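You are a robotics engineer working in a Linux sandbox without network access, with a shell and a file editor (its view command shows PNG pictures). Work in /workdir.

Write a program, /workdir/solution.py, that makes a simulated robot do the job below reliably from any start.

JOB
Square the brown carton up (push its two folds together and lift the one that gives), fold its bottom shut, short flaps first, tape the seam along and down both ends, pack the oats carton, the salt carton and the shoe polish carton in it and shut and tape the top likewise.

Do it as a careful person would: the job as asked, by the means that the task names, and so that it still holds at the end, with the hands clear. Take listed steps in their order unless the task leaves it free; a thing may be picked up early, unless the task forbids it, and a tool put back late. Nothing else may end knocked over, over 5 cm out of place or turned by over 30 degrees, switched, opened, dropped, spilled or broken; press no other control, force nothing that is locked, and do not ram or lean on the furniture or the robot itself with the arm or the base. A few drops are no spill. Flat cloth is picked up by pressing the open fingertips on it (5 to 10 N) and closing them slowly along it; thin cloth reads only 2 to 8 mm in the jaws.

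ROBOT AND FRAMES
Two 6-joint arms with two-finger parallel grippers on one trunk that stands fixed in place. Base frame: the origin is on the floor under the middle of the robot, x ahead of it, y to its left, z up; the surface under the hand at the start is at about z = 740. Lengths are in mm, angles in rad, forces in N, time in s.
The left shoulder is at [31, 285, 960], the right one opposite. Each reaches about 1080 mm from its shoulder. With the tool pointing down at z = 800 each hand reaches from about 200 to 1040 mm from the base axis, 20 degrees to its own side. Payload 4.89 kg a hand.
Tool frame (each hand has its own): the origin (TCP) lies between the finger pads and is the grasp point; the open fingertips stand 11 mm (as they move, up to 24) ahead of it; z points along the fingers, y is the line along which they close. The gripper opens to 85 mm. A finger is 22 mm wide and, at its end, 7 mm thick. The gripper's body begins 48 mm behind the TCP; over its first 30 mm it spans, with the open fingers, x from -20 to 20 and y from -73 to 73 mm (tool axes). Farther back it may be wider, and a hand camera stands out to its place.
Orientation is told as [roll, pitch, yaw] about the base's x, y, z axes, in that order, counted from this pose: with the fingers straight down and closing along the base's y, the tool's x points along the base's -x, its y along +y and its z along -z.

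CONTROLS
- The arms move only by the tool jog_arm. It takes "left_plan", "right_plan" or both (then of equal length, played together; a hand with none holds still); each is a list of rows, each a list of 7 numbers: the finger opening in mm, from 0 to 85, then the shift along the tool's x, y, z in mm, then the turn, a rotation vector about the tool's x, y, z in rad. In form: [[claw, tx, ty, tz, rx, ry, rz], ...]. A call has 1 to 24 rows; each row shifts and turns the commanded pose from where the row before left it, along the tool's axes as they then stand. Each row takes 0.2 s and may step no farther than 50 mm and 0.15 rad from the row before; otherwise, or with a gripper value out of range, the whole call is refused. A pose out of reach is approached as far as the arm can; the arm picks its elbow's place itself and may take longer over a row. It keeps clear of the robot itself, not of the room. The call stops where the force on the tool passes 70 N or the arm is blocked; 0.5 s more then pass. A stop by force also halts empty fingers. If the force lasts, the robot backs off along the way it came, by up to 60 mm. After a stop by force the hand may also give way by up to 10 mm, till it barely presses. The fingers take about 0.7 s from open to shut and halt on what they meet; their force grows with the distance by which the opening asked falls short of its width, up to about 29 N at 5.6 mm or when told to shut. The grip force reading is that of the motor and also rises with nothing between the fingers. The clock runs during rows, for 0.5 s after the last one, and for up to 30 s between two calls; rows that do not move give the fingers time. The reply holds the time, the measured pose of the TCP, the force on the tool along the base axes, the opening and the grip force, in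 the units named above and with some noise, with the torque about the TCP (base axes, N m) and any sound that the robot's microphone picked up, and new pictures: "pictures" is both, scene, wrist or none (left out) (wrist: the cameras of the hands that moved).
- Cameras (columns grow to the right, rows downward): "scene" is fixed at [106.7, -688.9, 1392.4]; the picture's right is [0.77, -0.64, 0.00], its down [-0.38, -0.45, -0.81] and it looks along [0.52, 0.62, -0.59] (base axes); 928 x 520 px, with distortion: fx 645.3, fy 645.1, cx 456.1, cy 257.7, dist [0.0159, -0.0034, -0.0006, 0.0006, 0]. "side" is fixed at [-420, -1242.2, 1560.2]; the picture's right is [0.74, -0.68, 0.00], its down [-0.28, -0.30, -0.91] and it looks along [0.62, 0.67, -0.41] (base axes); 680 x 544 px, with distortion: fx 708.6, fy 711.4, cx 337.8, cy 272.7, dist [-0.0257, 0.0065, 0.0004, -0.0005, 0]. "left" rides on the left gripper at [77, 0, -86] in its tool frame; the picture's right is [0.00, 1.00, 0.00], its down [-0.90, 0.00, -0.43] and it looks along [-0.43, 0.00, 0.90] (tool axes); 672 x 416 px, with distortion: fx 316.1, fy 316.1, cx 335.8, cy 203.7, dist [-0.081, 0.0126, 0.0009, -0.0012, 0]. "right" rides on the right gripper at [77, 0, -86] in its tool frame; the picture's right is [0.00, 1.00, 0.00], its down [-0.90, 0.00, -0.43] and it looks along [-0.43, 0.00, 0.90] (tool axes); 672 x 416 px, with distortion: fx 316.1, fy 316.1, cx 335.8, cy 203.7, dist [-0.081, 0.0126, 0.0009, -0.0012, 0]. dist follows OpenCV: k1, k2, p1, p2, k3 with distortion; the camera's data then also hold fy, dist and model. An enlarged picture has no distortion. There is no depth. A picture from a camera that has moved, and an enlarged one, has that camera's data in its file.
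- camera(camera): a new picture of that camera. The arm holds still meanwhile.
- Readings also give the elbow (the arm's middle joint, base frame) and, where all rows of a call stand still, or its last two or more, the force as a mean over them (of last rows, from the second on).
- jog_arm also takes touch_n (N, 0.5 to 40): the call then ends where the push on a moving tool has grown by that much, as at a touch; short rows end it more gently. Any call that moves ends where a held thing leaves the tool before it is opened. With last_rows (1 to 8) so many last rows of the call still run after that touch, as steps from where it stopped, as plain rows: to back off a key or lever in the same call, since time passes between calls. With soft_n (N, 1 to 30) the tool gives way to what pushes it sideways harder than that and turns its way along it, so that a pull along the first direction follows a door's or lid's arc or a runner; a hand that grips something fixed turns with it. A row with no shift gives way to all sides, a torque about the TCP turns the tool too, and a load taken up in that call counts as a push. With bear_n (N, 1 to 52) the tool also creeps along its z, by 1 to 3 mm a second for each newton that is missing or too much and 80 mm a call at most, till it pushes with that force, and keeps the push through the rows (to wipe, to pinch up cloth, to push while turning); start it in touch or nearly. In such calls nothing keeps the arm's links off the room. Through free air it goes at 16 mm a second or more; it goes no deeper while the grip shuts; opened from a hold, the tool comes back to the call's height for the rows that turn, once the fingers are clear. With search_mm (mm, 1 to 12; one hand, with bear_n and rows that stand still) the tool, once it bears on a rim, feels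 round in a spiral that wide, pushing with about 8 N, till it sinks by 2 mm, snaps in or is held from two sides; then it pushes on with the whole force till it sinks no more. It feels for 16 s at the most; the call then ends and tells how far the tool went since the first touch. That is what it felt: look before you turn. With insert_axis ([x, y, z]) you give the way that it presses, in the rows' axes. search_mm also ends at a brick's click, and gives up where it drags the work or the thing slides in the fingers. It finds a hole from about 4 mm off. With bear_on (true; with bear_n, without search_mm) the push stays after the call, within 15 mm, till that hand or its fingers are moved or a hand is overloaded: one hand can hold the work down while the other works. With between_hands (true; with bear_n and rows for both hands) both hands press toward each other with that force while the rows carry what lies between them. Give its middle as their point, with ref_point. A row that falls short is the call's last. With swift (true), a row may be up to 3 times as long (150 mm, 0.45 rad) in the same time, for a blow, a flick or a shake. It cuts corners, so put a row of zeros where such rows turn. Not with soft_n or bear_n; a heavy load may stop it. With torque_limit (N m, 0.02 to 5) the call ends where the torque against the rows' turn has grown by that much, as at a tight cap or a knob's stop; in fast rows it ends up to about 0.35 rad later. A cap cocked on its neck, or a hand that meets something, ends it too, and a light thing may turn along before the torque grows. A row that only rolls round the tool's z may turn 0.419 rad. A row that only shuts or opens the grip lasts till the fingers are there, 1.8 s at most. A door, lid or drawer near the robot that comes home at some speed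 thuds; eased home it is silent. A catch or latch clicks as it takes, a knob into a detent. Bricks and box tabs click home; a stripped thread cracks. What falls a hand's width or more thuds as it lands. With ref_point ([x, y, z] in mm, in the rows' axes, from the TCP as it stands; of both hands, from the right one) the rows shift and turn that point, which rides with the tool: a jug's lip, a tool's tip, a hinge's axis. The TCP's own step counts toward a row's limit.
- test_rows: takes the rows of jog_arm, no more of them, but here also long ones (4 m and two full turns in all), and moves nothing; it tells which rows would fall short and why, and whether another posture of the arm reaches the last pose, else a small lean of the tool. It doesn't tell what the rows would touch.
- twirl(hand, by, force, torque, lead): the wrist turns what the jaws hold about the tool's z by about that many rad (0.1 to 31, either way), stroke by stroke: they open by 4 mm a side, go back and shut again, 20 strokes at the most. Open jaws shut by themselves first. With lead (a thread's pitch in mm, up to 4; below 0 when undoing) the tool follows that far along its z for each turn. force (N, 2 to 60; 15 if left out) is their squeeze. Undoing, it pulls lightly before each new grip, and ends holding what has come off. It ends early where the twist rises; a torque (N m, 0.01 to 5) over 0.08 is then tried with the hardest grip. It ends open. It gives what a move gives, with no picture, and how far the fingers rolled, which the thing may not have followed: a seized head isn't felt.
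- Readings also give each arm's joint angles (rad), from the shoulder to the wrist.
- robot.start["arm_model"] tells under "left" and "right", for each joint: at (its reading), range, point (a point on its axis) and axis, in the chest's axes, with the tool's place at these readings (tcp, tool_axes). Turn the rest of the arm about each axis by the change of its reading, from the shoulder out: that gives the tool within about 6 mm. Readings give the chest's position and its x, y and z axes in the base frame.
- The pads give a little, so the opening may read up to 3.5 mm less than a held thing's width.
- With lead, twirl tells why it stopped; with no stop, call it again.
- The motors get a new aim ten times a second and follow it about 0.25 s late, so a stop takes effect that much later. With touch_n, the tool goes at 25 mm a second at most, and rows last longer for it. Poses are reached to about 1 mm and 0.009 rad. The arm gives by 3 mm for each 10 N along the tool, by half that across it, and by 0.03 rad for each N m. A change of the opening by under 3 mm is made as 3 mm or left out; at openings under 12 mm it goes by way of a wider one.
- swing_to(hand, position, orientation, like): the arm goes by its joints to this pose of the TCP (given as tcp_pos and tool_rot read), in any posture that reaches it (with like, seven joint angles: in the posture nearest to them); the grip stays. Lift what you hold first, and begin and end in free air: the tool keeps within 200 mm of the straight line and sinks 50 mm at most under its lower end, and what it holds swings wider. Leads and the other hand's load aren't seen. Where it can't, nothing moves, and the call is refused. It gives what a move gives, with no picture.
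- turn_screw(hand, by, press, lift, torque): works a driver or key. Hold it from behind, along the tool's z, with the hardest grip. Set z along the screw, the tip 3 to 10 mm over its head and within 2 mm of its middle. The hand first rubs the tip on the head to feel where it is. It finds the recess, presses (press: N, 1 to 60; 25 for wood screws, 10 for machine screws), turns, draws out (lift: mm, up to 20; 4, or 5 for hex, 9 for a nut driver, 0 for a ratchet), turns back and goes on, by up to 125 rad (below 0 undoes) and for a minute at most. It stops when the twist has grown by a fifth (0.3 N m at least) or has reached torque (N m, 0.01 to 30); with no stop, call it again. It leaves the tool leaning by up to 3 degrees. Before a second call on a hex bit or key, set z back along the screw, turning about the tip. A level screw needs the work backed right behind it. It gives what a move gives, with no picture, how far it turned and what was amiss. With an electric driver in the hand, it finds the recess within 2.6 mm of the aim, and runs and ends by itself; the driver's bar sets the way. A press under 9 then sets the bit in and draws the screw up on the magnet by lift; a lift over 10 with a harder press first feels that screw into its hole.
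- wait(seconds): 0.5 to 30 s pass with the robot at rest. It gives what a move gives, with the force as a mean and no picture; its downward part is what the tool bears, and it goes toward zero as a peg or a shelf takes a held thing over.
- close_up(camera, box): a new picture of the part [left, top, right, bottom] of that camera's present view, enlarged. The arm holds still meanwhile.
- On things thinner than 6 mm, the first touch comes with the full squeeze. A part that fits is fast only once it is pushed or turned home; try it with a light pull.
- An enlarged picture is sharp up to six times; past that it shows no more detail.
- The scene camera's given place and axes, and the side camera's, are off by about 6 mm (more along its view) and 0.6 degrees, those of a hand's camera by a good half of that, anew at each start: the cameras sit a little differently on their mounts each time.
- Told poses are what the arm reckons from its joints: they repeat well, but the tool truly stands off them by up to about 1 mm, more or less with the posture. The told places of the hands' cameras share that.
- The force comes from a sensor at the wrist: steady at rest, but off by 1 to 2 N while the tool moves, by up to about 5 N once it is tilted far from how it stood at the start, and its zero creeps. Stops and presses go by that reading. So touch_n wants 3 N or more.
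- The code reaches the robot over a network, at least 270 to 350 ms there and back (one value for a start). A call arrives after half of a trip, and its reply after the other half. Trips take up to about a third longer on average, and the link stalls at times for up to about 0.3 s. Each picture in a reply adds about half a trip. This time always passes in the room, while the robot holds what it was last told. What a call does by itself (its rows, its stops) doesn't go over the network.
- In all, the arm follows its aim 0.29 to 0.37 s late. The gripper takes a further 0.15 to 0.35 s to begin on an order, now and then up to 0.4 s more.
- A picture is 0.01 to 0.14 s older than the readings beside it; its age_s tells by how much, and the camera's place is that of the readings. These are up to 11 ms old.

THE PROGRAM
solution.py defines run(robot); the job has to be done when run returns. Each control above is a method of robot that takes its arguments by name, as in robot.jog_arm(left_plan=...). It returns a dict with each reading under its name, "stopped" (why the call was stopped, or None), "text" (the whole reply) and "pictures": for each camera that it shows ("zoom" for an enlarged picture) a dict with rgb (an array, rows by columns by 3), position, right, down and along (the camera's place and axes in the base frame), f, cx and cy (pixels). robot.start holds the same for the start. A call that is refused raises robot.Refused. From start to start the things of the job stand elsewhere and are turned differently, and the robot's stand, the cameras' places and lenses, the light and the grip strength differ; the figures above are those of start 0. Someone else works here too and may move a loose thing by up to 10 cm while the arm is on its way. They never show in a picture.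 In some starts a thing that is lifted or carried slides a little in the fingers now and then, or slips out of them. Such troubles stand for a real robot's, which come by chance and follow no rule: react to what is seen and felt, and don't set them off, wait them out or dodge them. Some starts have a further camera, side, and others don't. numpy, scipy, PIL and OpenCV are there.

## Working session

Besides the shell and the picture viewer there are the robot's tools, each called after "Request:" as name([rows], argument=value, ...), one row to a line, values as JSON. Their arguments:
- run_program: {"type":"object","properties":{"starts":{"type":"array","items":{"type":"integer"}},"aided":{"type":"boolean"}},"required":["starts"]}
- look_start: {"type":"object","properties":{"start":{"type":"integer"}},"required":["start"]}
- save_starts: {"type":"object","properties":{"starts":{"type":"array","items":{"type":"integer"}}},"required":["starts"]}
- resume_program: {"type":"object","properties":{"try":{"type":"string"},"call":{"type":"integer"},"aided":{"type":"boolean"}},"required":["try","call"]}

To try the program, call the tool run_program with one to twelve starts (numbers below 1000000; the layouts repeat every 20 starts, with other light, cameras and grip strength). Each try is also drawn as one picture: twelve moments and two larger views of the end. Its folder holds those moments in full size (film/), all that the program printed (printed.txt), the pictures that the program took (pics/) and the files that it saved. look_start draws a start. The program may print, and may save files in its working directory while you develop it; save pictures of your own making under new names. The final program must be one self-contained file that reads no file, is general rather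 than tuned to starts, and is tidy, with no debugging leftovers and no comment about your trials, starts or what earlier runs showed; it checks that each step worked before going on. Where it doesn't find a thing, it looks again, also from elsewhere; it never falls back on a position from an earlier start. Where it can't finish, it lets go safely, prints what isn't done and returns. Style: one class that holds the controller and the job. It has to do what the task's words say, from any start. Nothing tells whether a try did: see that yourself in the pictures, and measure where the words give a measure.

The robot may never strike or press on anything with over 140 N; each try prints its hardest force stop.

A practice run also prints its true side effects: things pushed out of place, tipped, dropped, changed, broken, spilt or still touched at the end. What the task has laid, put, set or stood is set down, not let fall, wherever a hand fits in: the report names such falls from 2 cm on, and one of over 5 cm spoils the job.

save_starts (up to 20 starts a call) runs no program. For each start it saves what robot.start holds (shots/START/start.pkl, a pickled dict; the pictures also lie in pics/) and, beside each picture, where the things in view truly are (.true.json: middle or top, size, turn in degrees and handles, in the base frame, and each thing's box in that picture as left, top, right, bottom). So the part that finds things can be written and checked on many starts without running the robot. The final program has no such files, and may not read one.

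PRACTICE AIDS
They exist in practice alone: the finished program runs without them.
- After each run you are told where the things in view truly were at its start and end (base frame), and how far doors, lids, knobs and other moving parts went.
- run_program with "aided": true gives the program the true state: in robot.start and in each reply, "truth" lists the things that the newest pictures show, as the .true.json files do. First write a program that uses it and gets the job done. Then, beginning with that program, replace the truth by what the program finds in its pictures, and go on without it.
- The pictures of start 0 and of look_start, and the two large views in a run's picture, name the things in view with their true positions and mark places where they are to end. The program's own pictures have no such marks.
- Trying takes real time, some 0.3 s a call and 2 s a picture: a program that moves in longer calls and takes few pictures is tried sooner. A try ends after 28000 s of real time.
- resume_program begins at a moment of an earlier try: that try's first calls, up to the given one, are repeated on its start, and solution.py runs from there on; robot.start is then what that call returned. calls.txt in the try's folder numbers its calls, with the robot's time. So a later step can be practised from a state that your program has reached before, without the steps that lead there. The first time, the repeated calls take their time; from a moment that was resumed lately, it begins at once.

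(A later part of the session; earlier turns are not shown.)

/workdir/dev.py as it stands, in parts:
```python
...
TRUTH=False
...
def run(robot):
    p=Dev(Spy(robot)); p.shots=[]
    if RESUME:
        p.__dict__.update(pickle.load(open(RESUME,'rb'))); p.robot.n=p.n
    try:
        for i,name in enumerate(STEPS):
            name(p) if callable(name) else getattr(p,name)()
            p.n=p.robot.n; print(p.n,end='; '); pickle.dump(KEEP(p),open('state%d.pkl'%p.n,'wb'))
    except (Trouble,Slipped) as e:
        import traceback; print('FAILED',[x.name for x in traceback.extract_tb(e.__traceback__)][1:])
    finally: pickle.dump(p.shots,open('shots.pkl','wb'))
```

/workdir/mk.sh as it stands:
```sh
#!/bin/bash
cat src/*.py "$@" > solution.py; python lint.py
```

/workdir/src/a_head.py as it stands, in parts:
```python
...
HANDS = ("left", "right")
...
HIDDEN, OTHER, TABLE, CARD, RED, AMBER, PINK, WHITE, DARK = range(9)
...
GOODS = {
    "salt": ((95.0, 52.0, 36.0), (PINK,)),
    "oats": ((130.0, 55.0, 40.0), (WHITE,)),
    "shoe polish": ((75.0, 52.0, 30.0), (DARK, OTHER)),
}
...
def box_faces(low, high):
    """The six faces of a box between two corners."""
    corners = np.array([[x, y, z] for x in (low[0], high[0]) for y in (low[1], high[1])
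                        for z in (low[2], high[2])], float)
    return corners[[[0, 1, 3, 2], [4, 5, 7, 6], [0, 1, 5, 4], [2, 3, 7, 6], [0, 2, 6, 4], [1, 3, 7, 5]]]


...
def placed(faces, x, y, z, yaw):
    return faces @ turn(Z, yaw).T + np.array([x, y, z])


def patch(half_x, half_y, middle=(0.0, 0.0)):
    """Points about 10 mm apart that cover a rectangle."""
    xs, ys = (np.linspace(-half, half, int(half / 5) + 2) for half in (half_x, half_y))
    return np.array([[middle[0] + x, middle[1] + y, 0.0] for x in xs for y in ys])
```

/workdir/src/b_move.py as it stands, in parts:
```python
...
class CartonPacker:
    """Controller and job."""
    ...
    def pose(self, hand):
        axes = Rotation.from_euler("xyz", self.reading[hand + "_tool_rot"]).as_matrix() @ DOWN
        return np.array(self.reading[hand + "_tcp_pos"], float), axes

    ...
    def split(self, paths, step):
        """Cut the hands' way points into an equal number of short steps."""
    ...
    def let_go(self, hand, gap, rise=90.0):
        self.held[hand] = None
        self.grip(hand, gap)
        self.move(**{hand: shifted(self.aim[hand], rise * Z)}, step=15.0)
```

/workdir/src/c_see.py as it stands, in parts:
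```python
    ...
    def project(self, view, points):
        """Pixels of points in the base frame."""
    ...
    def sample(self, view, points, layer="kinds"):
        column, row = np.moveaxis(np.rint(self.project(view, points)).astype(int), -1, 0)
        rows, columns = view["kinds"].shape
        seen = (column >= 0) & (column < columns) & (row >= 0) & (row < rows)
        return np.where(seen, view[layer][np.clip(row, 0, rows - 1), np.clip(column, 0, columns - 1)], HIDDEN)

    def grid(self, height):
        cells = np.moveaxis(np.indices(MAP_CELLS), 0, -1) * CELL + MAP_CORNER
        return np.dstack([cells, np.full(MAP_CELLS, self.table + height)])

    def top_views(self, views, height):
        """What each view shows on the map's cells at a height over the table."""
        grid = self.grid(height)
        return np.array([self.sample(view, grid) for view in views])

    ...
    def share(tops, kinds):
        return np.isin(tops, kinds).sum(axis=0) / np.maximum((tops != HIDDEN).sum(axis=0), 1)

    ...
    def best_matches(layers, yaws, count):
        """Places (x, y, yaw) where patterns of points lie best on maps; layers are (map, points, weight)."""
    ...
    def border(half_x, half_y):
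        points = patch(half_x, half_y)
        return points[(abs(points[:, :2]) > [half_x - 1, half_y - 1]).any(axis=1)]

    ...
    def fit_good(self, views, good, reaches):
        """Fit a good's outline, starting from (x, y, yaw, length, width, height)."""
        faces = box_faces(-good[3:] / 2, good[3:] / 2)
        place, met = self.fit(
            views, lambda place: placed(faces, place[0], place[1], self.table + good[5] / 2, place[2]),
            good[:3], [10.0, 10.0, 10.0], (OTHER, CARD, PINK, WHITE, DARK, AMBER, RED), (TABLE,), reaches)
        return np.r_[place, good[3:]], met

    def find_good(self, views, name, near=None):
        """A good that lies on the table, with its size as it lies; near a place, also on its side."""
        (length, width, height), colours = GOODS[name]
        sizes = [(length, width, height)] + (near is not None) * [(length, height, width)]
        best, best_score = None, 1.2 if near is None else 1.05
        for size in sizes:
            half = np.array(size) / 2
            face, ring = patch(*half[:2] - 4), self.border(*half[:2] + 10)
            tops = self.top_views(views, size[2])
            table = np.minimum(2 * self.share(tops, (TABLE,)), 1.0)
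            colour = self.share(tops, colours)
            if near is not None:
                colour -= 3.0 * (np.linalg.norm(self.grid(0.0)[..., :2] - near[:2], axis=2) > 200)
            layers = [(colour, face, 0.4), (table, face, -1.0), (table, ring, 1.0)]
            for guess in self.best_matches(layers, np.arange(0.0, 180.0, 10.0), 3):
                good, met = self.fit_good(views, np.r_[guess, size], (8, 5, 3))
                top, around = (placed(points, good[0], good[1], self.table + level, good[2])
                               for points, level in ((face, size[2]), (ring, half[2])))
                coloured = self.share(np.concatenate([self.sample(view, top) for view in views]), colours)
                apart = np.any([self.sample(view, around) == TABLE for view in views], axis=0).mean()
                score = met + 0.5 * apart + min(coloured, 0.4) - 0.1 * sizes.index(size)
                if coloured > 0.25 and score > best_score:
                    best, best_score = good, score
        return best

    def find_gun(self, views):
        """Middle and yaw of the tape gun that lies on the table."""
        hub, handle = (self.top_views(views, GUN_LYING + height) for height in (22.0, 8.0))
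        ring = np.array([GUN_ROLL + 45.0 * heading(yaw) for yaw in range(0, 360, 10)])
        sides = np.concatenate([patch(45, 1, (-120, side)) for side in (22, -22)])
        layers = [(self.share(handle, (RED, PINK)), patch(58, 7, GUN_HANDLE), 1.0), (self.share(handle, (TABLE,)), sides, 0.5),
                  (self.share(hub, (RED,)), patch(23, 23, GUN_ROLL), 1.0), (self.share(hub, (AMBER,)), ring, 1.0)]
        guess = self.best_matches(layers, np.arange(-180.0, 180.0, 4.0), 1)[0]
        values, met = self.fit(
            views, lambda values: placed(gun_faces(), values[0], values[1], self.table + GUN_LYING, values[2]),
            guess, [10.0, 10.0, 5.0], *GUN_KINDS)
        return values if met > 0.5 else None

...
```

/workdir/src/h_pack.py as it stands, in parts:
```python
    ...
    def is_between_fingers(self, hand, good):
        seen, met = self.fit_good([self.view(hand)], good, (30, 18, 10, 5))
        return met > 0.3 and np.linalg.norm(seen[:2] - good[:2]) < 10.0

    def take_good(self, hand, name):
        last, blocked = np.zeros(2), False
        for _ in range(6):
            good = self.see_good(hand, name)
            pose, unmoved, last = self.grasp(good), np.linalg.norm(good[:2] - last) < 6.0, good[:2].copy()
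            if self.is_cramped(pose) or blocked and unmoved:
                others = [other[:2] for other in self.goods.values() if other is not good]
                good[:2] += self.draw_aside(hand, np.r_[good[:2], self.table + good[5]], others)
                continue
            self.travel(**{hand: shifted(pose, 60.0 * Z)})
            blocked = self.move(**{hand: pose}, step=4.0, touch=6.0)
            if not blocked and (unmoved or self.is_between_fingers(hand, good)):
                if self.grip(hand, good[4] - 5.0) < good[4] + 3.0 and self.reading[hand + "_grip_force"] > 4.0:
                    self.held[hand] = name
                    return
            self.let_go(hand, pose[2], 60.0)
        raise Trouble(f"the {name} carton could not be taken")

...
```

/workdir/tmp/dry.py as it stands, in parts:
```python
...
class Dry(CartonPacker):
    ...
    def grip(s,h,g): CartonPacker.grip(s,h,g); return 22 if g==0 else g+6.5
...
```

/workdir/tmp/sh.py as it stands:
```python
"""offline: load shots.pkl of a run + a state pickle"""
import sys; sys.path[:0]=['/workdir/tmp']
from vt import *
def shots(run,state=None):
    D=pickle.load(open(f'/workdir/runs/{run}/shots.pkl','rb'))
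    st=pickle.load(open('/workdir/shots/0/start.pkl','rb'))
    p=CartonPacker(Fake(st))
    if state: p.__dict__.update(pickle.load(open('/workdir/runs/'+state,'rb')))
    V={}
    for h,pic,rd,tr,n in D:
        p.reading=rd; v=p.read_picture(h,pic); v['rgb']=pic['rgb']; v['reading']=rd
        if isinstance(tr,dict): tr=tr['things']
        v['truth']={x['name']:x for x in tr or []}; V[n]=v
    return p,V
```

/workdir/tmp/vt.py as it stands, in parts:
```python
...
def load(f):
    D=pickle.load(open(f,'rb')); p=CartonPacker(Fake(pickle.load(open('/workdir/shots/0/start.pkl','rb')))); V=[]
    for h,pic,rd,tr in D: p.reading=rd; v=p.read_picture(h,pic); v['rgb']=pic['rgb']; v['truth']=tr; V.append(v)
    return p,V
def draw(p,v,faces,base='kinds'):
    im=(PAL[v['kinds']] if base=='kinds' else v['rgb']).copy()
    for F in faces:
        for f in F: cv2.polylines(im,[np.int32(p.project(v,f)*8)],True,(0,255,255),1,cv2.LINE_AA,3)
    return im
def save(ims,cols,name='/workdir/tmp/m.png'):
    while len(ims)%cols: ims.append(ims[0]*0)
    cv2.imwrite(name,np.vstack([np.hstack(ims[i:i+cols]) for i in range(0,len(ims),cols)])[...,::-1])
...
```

```bash
cd /workdir; sed -i 's/return met > 0.3 and np.linalg.norm(seen/return met > 0.6 and np.linalg.norm(seen/' src/h_pack.py; awk '$1>=164 && $1<=215' runs/047_start132/moves.txt | sed -E 's/ c\[[^]]*\]//; s/ y-4.*lw=90//; s/ F\[[^]]*\]//' | cut -c1-120 | grep -E "cam|@|grip|STOP"; cat > tmp/x.py <<'E'
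from sh import *
run='047_start132'
p,V=shots(run,f'{run}/state163.pkl')
ims=[]
for n in (193,197,203):
    if n not in V: continue
    v=V[n]; t=v['truth'].get('salt carton'); g=p.find_good([v],'salt',np.r_[t['centre'][:2],0,0,0,0]); print(n,t['centre'],t['yaw'],g)
    half=g[3:]/2; F=[placed(box_faces(-half,half),g[0],g[1],740+half[2],g[2])]
    ims+=[draw(p,v,F,'rgb'),draw(p,v,F)]
save(ims[:2],2)
E
cd tmp; python x.py
```

```text
165 cam view<look rw=90 
167 cam view<look_inside rb=90 rw=90 
169 cam view<look 
172 cam view<take_good rb=90 
173 jog grip<take_good | l[744 106 768] g53/8 rb=90 
174 jog travel<set_good_in | l[ 561 -167  995] g52/8 rb=90 rw=90  @oats[ 570 -158  987 -135    0]
175 jog set_good_in<pack_good | l[ 562 -167  878] g52/8 rb=90 rw=90  @oats[ 571 -158  870 -135    0]
176 jog set_good_in<pack_good | l[ 561 -167  824] g52/8 rb=90 rw=90  @oats[ 570 -158  817 -135    0]
177 jog feel_down<set_good_in | l[ 561 -167  788] g52/8 rb=90 rw=90  @oats[ 570 -158  781 -135    0]
178 jog feel_down<set_good_in | l[ 561 -167  775] g53/8 STOP row 11 (left hand): the force on the tool chang rb=90 rw=90
179 jog grip<let_go | l[ 561 -167  775] g67/0 rb=90 rw=90 
182 jog push_to_end<pack_good | l[ 564 -162  788] g0/26 rb=90 rw=90  @oats[ 543 -127  767 -141    0]
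183 jog push_to_end<pack_good | l[ 560 -159  788] g0/26 rb=90 rw=90  @oats[ 539 -123  767 -142    0]
187 cam view<look_inside rb=90 rw=90 
189 cam view<look rb=90 rw=90 
191 cam view<look_inside rb=90 rw=90 
193 cam view<look 
195 jog take_good<pack_good | l[593 195 796] g55/0 STOP row 11 (left hand): the force on the tool chang 
197 cam view<look 
199 jog draw_aside<draw_aside | l[595 179 802] g0/26 STOP row 18 (left hand): the force on the tool chang 
200 jog draw_aside<draw_aside | l[656 128 802] g0/26  @salt[656 126 758  69   0]
203 cam view<look 
206 cam view<take_good 
207 jog grip<take_good | l[658 141 768] g52/18  @salt[653 127 758  69   0]
208 jog travel<set_good_in | l[ 629 -104  997] g52/17 rb=90 rw=90  @salt[624 -90 987 -68   0]
209 jog travel<set_good_in | l[ 616 -221  994] g52/18 rb=90 rw=90  @salt[ 626 -210  984 -134    0]
210 jog set_good_in<pack_good | l[ 616 -220  874] g52/17 rb=90 rw=90  @salt[ 627 -209  865 -134    0]
211 jog set_good_in<pack_good | l[ 616 -220  825] g52/18 rb=90 rw=90  @salt[ 627 -209  813 -134    4]
212 jog feel_down<set_good_in | l[ 615 -220  788] g52/18 rb=90 rw=90  @salt[ 626 -209  776 -134    4]
213 jog feel_down<set_good_in | l[ 616 -220  779] g52/18 STOP row 10 (left hand): the force on the tool chang rb=90 rw=9
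214 jog grip<let_go | l[ 616 -220  779] g65/0 rb=90 rw=90  @salt[ 627 -209  765 -134    0]
193 [596.0, 176.0, 758.0] 69.0 [586.7 182.2  68.6  95.   36.   52. ]
197 [596.0, 176.0, 758.0] 69.0 [593.9 178.9  69.2  95.   52.   36. ]
203 [656.0, 126.0, 758.0] 69.0 [654.3 128.3  68.9  95.   52.   36. ]
```

View /workdir/tmp/m.png

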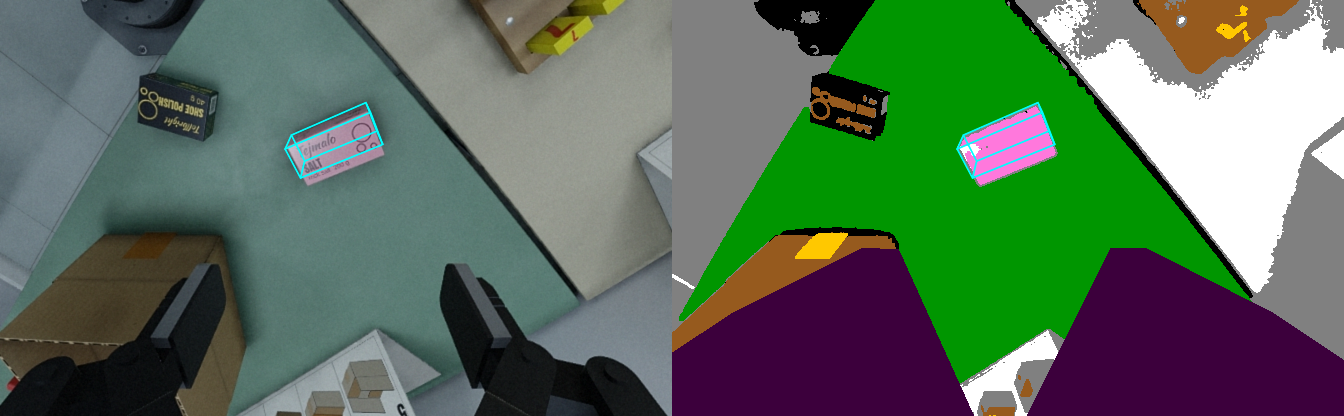

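```bash
cd /workdir; cat > tmp/x.py <<'E'
from sh import *
import re
orig=CartonPacker.fit_good
def fg(s,*a):
    r=orig(s,*a); L.append(r); return r
CartonPacker.fit_good=fg
for run,c in (('047_start132',163),('047_start121',173),('046_start123',None),('046_start124',None),('046_start125',None),('046_start120',None)):
    st=sorted(glob.glob(f'/workdir/runs/{run}/state*.pkl'))[0]
    p,V=shots(run,st[len('/workdir/runs/'):])
    lines=open(f'/workdir/runs/{run}/moves.txt').read().split('\n')
    for i,l in enumerate(lines):
        if 'look_inside' in l and ' cam ' in l and i+2<len(lines) and 'cam view<look ' in lines[i+2]:
            n=int(lines[i+2].split()[0]); v=V[n]
            for name in GOODS:
                t=v['truth'].get(name+' carton')
                if not t or np.linalg.norm(p.project(v,np.array(t['centre']))-[336,130])>25: continue
                L=[]; g=p.find_good([v],name,np.r_[t['centre'][:2],0,0,0,0])
                print(run,n,name[:4],g if g is None else (g[:2]-t['centre'][:2],g[5]),' '.join('%.0f/%.2f'%(np.linalg.norm(a[:2]-t['centre'][:2]),m) for a,m in L))
E
cd tmp; python x.py
```

```text
047_start132 169 oats (array([-1.1,  0.5]), np.float64(40.0)) 1/1.00 36/0.31 22/0.36 8/0.60 43/0.16 24/0.20
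047_start132 193 salt (array([-9.3,  6.2]), np.float64(52.0)) 3/0.75 41/0.20 30/0.22 11/0.88 42/0.41 38/0.26
047_start132 228 shoe (array([-1.6, -0.3]), np.float64(30.0)) 2/0.82 114/0.41 101/0.29 2/0.67 104/0.48 92/0.33
047_start121 179 oats (array([-1., -0.]), np.float64(40.0)) 1/1.00 19/0.31 37/0.27 9/0.67 120/0.35 34/0.12
047_start121 204 salt (array([-1.9,  0.3]), np.float64(36.0)) 2/0.78 21/0.25 49/0.19 8/0.38 34/0.22 36/0.38
046_start123 282 oats (array([-3.3, -1.2]), np.float64(40.0)) 4/0.95 67/0.44 19/0.48 14/0.52 52/0.31 145/0.06
046_start123 305 salt (array([-2.9,  1.3]), np.float64(36.0)) 3/0.72 99/0.48 69/0.21 10/0.59 31/0.56 95/0.34
046_start123 328 shoe (array([-1.8, -1.4]), np.float64(30.0)) 2/0.75 167/0.12 36/0.16 10/0.54 157/0.12 165/0.08
046_start123 340 shoe (array([-0.3, -1.5]), np.float64(30.0)) 1/0.82 122/0.42 42/0.32 3/0.51 114/0.21 132/0.37
046_start124 178 oats (array([0.3, 1.1]), np.float64(40.0)) 1/1.00 45/0.31 25/0.36 9/0.55 118/0.12 120/0.35
046_start124 201 salt (array([-1.1,  1.8]), np.float64(36.0)) 2/0.92 11/0.31 40/0.21 12/0.57 115/0.40 33/0.25
046_start124 224 shoe (array([0.5, 0. ]), np.float64(30.0)) 1/0.86 153/0.45 122/0.47 3/0.47 115/0.30 153/0.39
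046_start125 200 oats (array([0.8, 0.9]), np.float64(40.0)) 1/0.98 178/0.43 58/0.43 12/0.48 124/0.06 177/0.30
046_start125 223 salt (array([-1.8,  2.3]), np.float64(36.0)) 3/0.77 118/0.28 40/0.21 11/0.87 113/0.34 32/0.41
046_start125 247 shoe (array([ 2.2, -0.4]), np.float64(30.0)) 2/0.68 101/0.38 120/0.48 14/0.44 165/0.46 129/0.47
046_start120 163 oats (array([-2.1, -0.1]), np.float64(40.0)) 2/0.86 47/0.33 167/0.41 13/0.52 163/0.29 56/0.32
046_start120 186 salt (array([-1.4,  1.8]), np.float64(36.0)) 2/0.72 123/0.53 39/0.15 4/0.75 121/0.30 41/0.42
```

```bash
cd /workdir; python - <<'E'
s=open('src/c_see.py').read()
old=s[s.index("    def find_good(self"):s.index("    def find_gun(self")]
new='''    def find_good(self, views, name, near=None):
        """The place and size of a good that lies on the table, anywhere or near a place."""
        size, colours = GOODS[name]
        half = np.array(size) / 2
        face, ring = patch(*half[:2] - 4), self.border(*half[:2] + 10)
        tops = self.top_views(views, size[2])
        table = np.minimum(2 * self.share(tops, (TABLE,)), 1.0)
        colour = self.share(tops, colours)
        if near is not None:
            colour -= 3.0 * (np.linalg.norm(self.grid(0.0)[..., :2] - near[:2], axis=2) > 200)
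        layers = [(colour, face, 0.4), (table, face, -1.0), (table, ring, 1.0)]
        best, best_score = None, 1.2 if near is None else 1.05
        for guess in self.best_matches(layers, np.arange(0.0, 180.0, 10.0), 3):
            good, met = self.fit_good(views, np.r_[guess, size], (8, 5, 3))
            top, around = (placed(points, good[0], good[1], self.table + level, good[2])
                           for points, level in ((face, size[2]), (ring, half[2])))
            coloured = self.share(np.concatenate([self.sample(view, top) for view in views]), colours)
            apart = np.any([self.sample(view, around) == TABLE for view in views], axis=0).mean()
            score = met + 0.5 * apart + min(coloured, 0.4)
            if coloured > 0.25 and score > best_score:
                best, best_score = good, score
        return best

'''
open('src/c_see.py','w').write(s.replace(old,new))
s=open('src/h_pack.py').read()
old=s[s.index("            if not blocked and (unmoved"):s.index("            self.let_go(hand, pose[2], 60.0)")]
new='''            if not blocked and (unmoved or self.is_between_fingers(hand, good)) and self.grip_good(hand, good):
                self.held[hand] = name
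                return
'''
s=s.replace(old,new).replace('''    def take_good(self''','''    def grip_good(self, hand, good):
        """Grip a good gently, across its width or, if it lies on its side, across its height."""
        for span in good[4:]:
            gap = self.grip(hand, span - 5.0)
            if self.reading[hand + "_grip_force"] > 4.0:
                return gap < span + 3.0
        return False

    def take_good(self''')
open('src/h_pack.py','w').write(s)
E
cat > t.py <<'E'
RESUME='/workdir/runs/047_start121/state173.pkl'; TRUTH=True
STEPS=['pack','fold_flaps','tape']
E
./mk.sh dev.py t.py; for s in 120 121 128 129 130 131 132 133; do echo -n "$s: "; cat runs/047_start$s/printed.txt | tr '\n' ' ' | cut -c1-250; echo; done; awk '$1>=200 && $1<=232' runs/047_start121/moves.txt | sed -E 's/ c\[[^]]*\]//; s/ y-4.*lw=90//; s/ F\[[^]]*\]//' | cut -c1-120 | grep -E "cam|@|grip|STOP"
```

```text
120: 9; 26; 40; 63; 140; 164; [259 take_good<pack_good: the shoe polish carton could not be taken] FAILED ['pack', 'pack_good', 'take_good'] 

121: 9; 33; 47; 70; 149; 173; [278 take_good<pack_good: the shoe polish carton could not be taken] FAILED ['pack', 'pack_good', 'take_good'] 

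128: 9; 26; 40; 63; 138; 162; [208 take_good<pack_good: the oats carton could not be taken] FAILED ['pack', 'pack_good', 'take_good'] 

129: 9; 26; 40; 63; 140; 164; [259 take_good<pack_good: the shoe polish carton could not be taken] FAILED ['pack', 'pack_good', 'take_good'] 

130: 9; 26; 40; 63; 134; 158; [204 take_good<pack_good: the oats carton could not be taken] FAILED ['pack', 'pack_good', 'take_good'] 

131: 9; 26; 40; 63; 141; 165; [235 take_good<pack_good: the salt carton could not be taken] FAILED ['pack', 'pack_good', 'take_good'] 

132: 9; 26; 40; 63; 139; 163; [197 aside] [268 take_good<pack_good: the shoe polish carton could not be taken] FAILED ['pack', 'pack_good', 'take_good'] 

133: 9; 33; 47; 70; [146 no tape] 228; 252; [298 take_good<pack_good: the oats carton could not be taken] FAILED ['pack', 'pack_good', 'take_good'] 

200 cam view<look rb=90 rw=90 
202 cam view<look_inside rb=90 rw=90 
204 cam view<look 
207 cam view<take_good 
208 jog grip<let_go | l[703 112 767] g71/0 
211 cam view<look 
214 cam view<take_good 
215 jog grip<take_good | l[703 111 767] g53/24 
216 jog travel<set_good_in | l[ 615 -229  994] g53/24 rb=90 rw=90  @salt[ 623 -219  985 -128    0]
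217 jog travel<set_good_in | l[ 622 -255  995] g53/25 rb=90 rw=90  @salt[ 631 -246  987 -135    0]
218 jog set_good_in<pack_good | l[ 631 -263  878] g53/24 rb=90 rw=90  @salt[ 640 -254  869 -135    0]
219 jog set_good_in<pack_good | l[ 636 -268  824] g53/24 rb=90 rw=90  @salt[ 645 -259  815 -135    0]
220 jog feel_down<set_good_in | l[ 635 -268  788] g53/24 rb=90 rw=90  @salt[ 644 -259  779 -135    0]
221 jog feel_down<set_good_in | l[ 637 -267  774] g53/24 STOP row 13 (left hand): the force on the tool chang rb=90 rw=9
222 jog grip<let_go | l[ 637 -267  774] g64/0 rb=90 rw=90 
225 jog push_to_end<pack_good | l[ 636 -261  787] g0/32 rb=90 rw=90  @salt[ 671 -279  765 -127    0]
226 jog push_to_end<pack_good | l[ 644 -269  788] g0/33 rb=90 rw=90  @salt[ 680 -286  765 -123    0]
230 cam view<look_inside rb=90 rw=90 
232 cam view<look rw=90 
```

```bash
cd /workdir; python - <<'E'
s=open('dev.py').read()
s=s.replace("""        p.__dict__.update(pickle.load(open(RESUME,'rb'))); p.robot.n=p.n
""","""        C=[pickle.load(open('/workdir/runs/%s.pkl'%f,'rb')) for f in RESUME]
        p.__dict__.update(min(C,key=lambda c:sum(np.linalg.norm(c['aim'][h][0]-p.pose(h)[0]) for h in HANDS))); p.robot.n=p.n
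""")
open('dev.py','w').write(s)
E
cat > t.py <<'E'
RESUME=['047_start121/state173','047_start120/state164','047_start130/state158']; TRUTH=True
STEPS=['pack','fold_flaps','tape']
E
./mk.sh dev.py t.py
```

```text
(no output)
```

Request:
resume_program(try="047_start121", call=173, aided=true)

```text
start 121: the program ran to its end; ended at 953 s after 180 calls; force stops 0; side effects: none; picture: runs/048_start121/film.png
truly, at the start (base frame, mm): brown carton middle [650.0, -183.0, 742.0], turned -81.0 degrees; oats carton middle [666.0, -10.0, 760.0], turned 177.0 degrees; brown carton inside top [606.0, -190.0, 828.0], turned -81.0 degrees; salt carton middle [691.0, 111.0, 758.0], turned -3.0 degrees; shoe polish carton middle [841.0, -98.0, 755.0], turned -175.0 degrees; brown carton back bottom flap middle [584.0, -365.0, 752.0], turned to 0.0 degrees (shut 90.0, open 0.0); brown carton right bottom flap middle [593.0, -399.0, 745.0], turned to -0.0 degrees (shut 90.0, open 0.0); brown carton back wall middle [677.0, -351.0, 752.0], turned to 178.0 degrees (shut 90.0, open 0.0); brown carton right wall middle [682.0, -386.0, 745.0], turned to 2.0 degrees (shut 90.0, open 0.0); brown carton front bottom flap middle [558.0, -197.0, 742.0], turned to 0.0 degrees (shut 90.0, open 0.0); brown carton left bottom flap middle [556.0, -162.0, 749.0], turned to 0.0 degrees (shut 90.0, open 0.0); brown carton back top flap middle [769.0, -336.0, 752.0], turned to 0.0 degrees (shut 90.0, open 0.0); brown carton right top flap middle [771.0, -372.0, 745.0], turned to -0.0 degrees (shut 90.0, open 0.0); brown carton left wall middle [645.0, -148.0, 749.0], turned to 2.0 degrees (shut 90.0, open 0.0); eight tile middle [690.0, 360.0, 777.0], turned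 -90.0 degrees; red tape gun middle [772.0, -585.0, 769.0], turned 22.0 degrees
truly, at the end (base frame, mm): brown carton middle [680.0, -168.0, 792.0], turned -44.0 degrees; oats carton middle [560.0, -174.0, 767.0], turned 37.0 degrees; brown carton inside top [620.0, -230.0, 748.0], turned -44.0 degrees; salt carton middle [678.0, -290.0, 765.0], turned -129.0 degrees; shoe polish carton middle [621.0, -233.0, 758.0], turned 43.0 degrees; brown carton left top flap middle [563.0, -176.0, 839.0], turned to 89.7 degrees (shut 90.0, open 0.0); brown carton left wall middle [532.0, -146.0, 792.0], turned to 89.9 degrees (shut 90.0, open 0.0); brown carton right top flap middle [677.0, -285.0, 839.0], turned to 89.7 degrees (shut 90.0, open 0.0); brown carton right wall middle [708.0, -315.0, 792.0], turned to 89.9 degrees (shut 90.0, open 0.0); brown carton front top flap middle [650.0, -199.0, 843.0], turned to 90.0 degrees (shut 90.0, open 0.0); brown carton back top flap middle [590.0, -262.0, 843.0], turned to 89.8 degrees (shut 90.0, open 0.0); brown carton left bottom flap middle [563.0, -176.0, 745.0], turned to 89.7 degrees (shut 90.0, open 0.0); brown carton back wall middle [560.0, -293.0, 792.0], turned to 90.1 degrees (shut 90.0, open 0.0); brown carton right bottom flap middle [677.0, -285.0, 745.0], turned to 89.7 degrees (shut 90.0, open 0.0); red tape gun middle [775.0, -584.0, 769.0], turned 22.0 degrees; brown carton front bottom flap middle [650.0, -199.0, 742.0], turned to 90.0 degrees (shut 90.0, open 0.0)
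truly, parts that move: brown carton back bottom flap turns from 90 (shut) to 0 (open) degrees: 0 at the start, 0 to 90.3 on the way, 90 at the end; brown carton right bottom flap turns from 90 (shut) to 0 (open) degrees: -0 at the start, -0 to 96.8 on the way, 89.7 at the end; brown carton back wall turns from 90 (shut) to 0 (open) degrees: 178 at the start, 51 to 178 on the way, 90.1 at the end; brown carton right wall turns from 90 (shut) to 0 (open) degrees: 2 at the start, 2 to 129 on the way, 89.9 at the end; brown carton front bottom flap turns from 90 (shut) to 0 (open) degrees: 0 at the start, -0.5 to 90.3 on the way, 90 at the end; brown carton left bottom flap turns from 90 (shut) to 0 (open) degrees: 0 at the start, 0 to 96.1 on the way, 89.7 at the end; brown carton back top flap turns from 90 (shut) to 0 (open) degrees: 0 at the start, -0.5 to 90.3 on the way, 89.8 at the end; brown carton right top flap turns from 90 (shut) to 0 (open) degrees: -0 at the start, -0 to 97.6 on the way, 89.7 at the end
252; 276; 353;
```

```bash
cd /workdir; cat > t.py <<'E'
RESUME=None; TRUTH=True
STEPS=['survey','square','stand_bottom_up','fold_flaps','tape','stand_upright','pack','fold_flaps','tape']
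E
./mk.sh dev.py t.py
```

```text
(no output)
```

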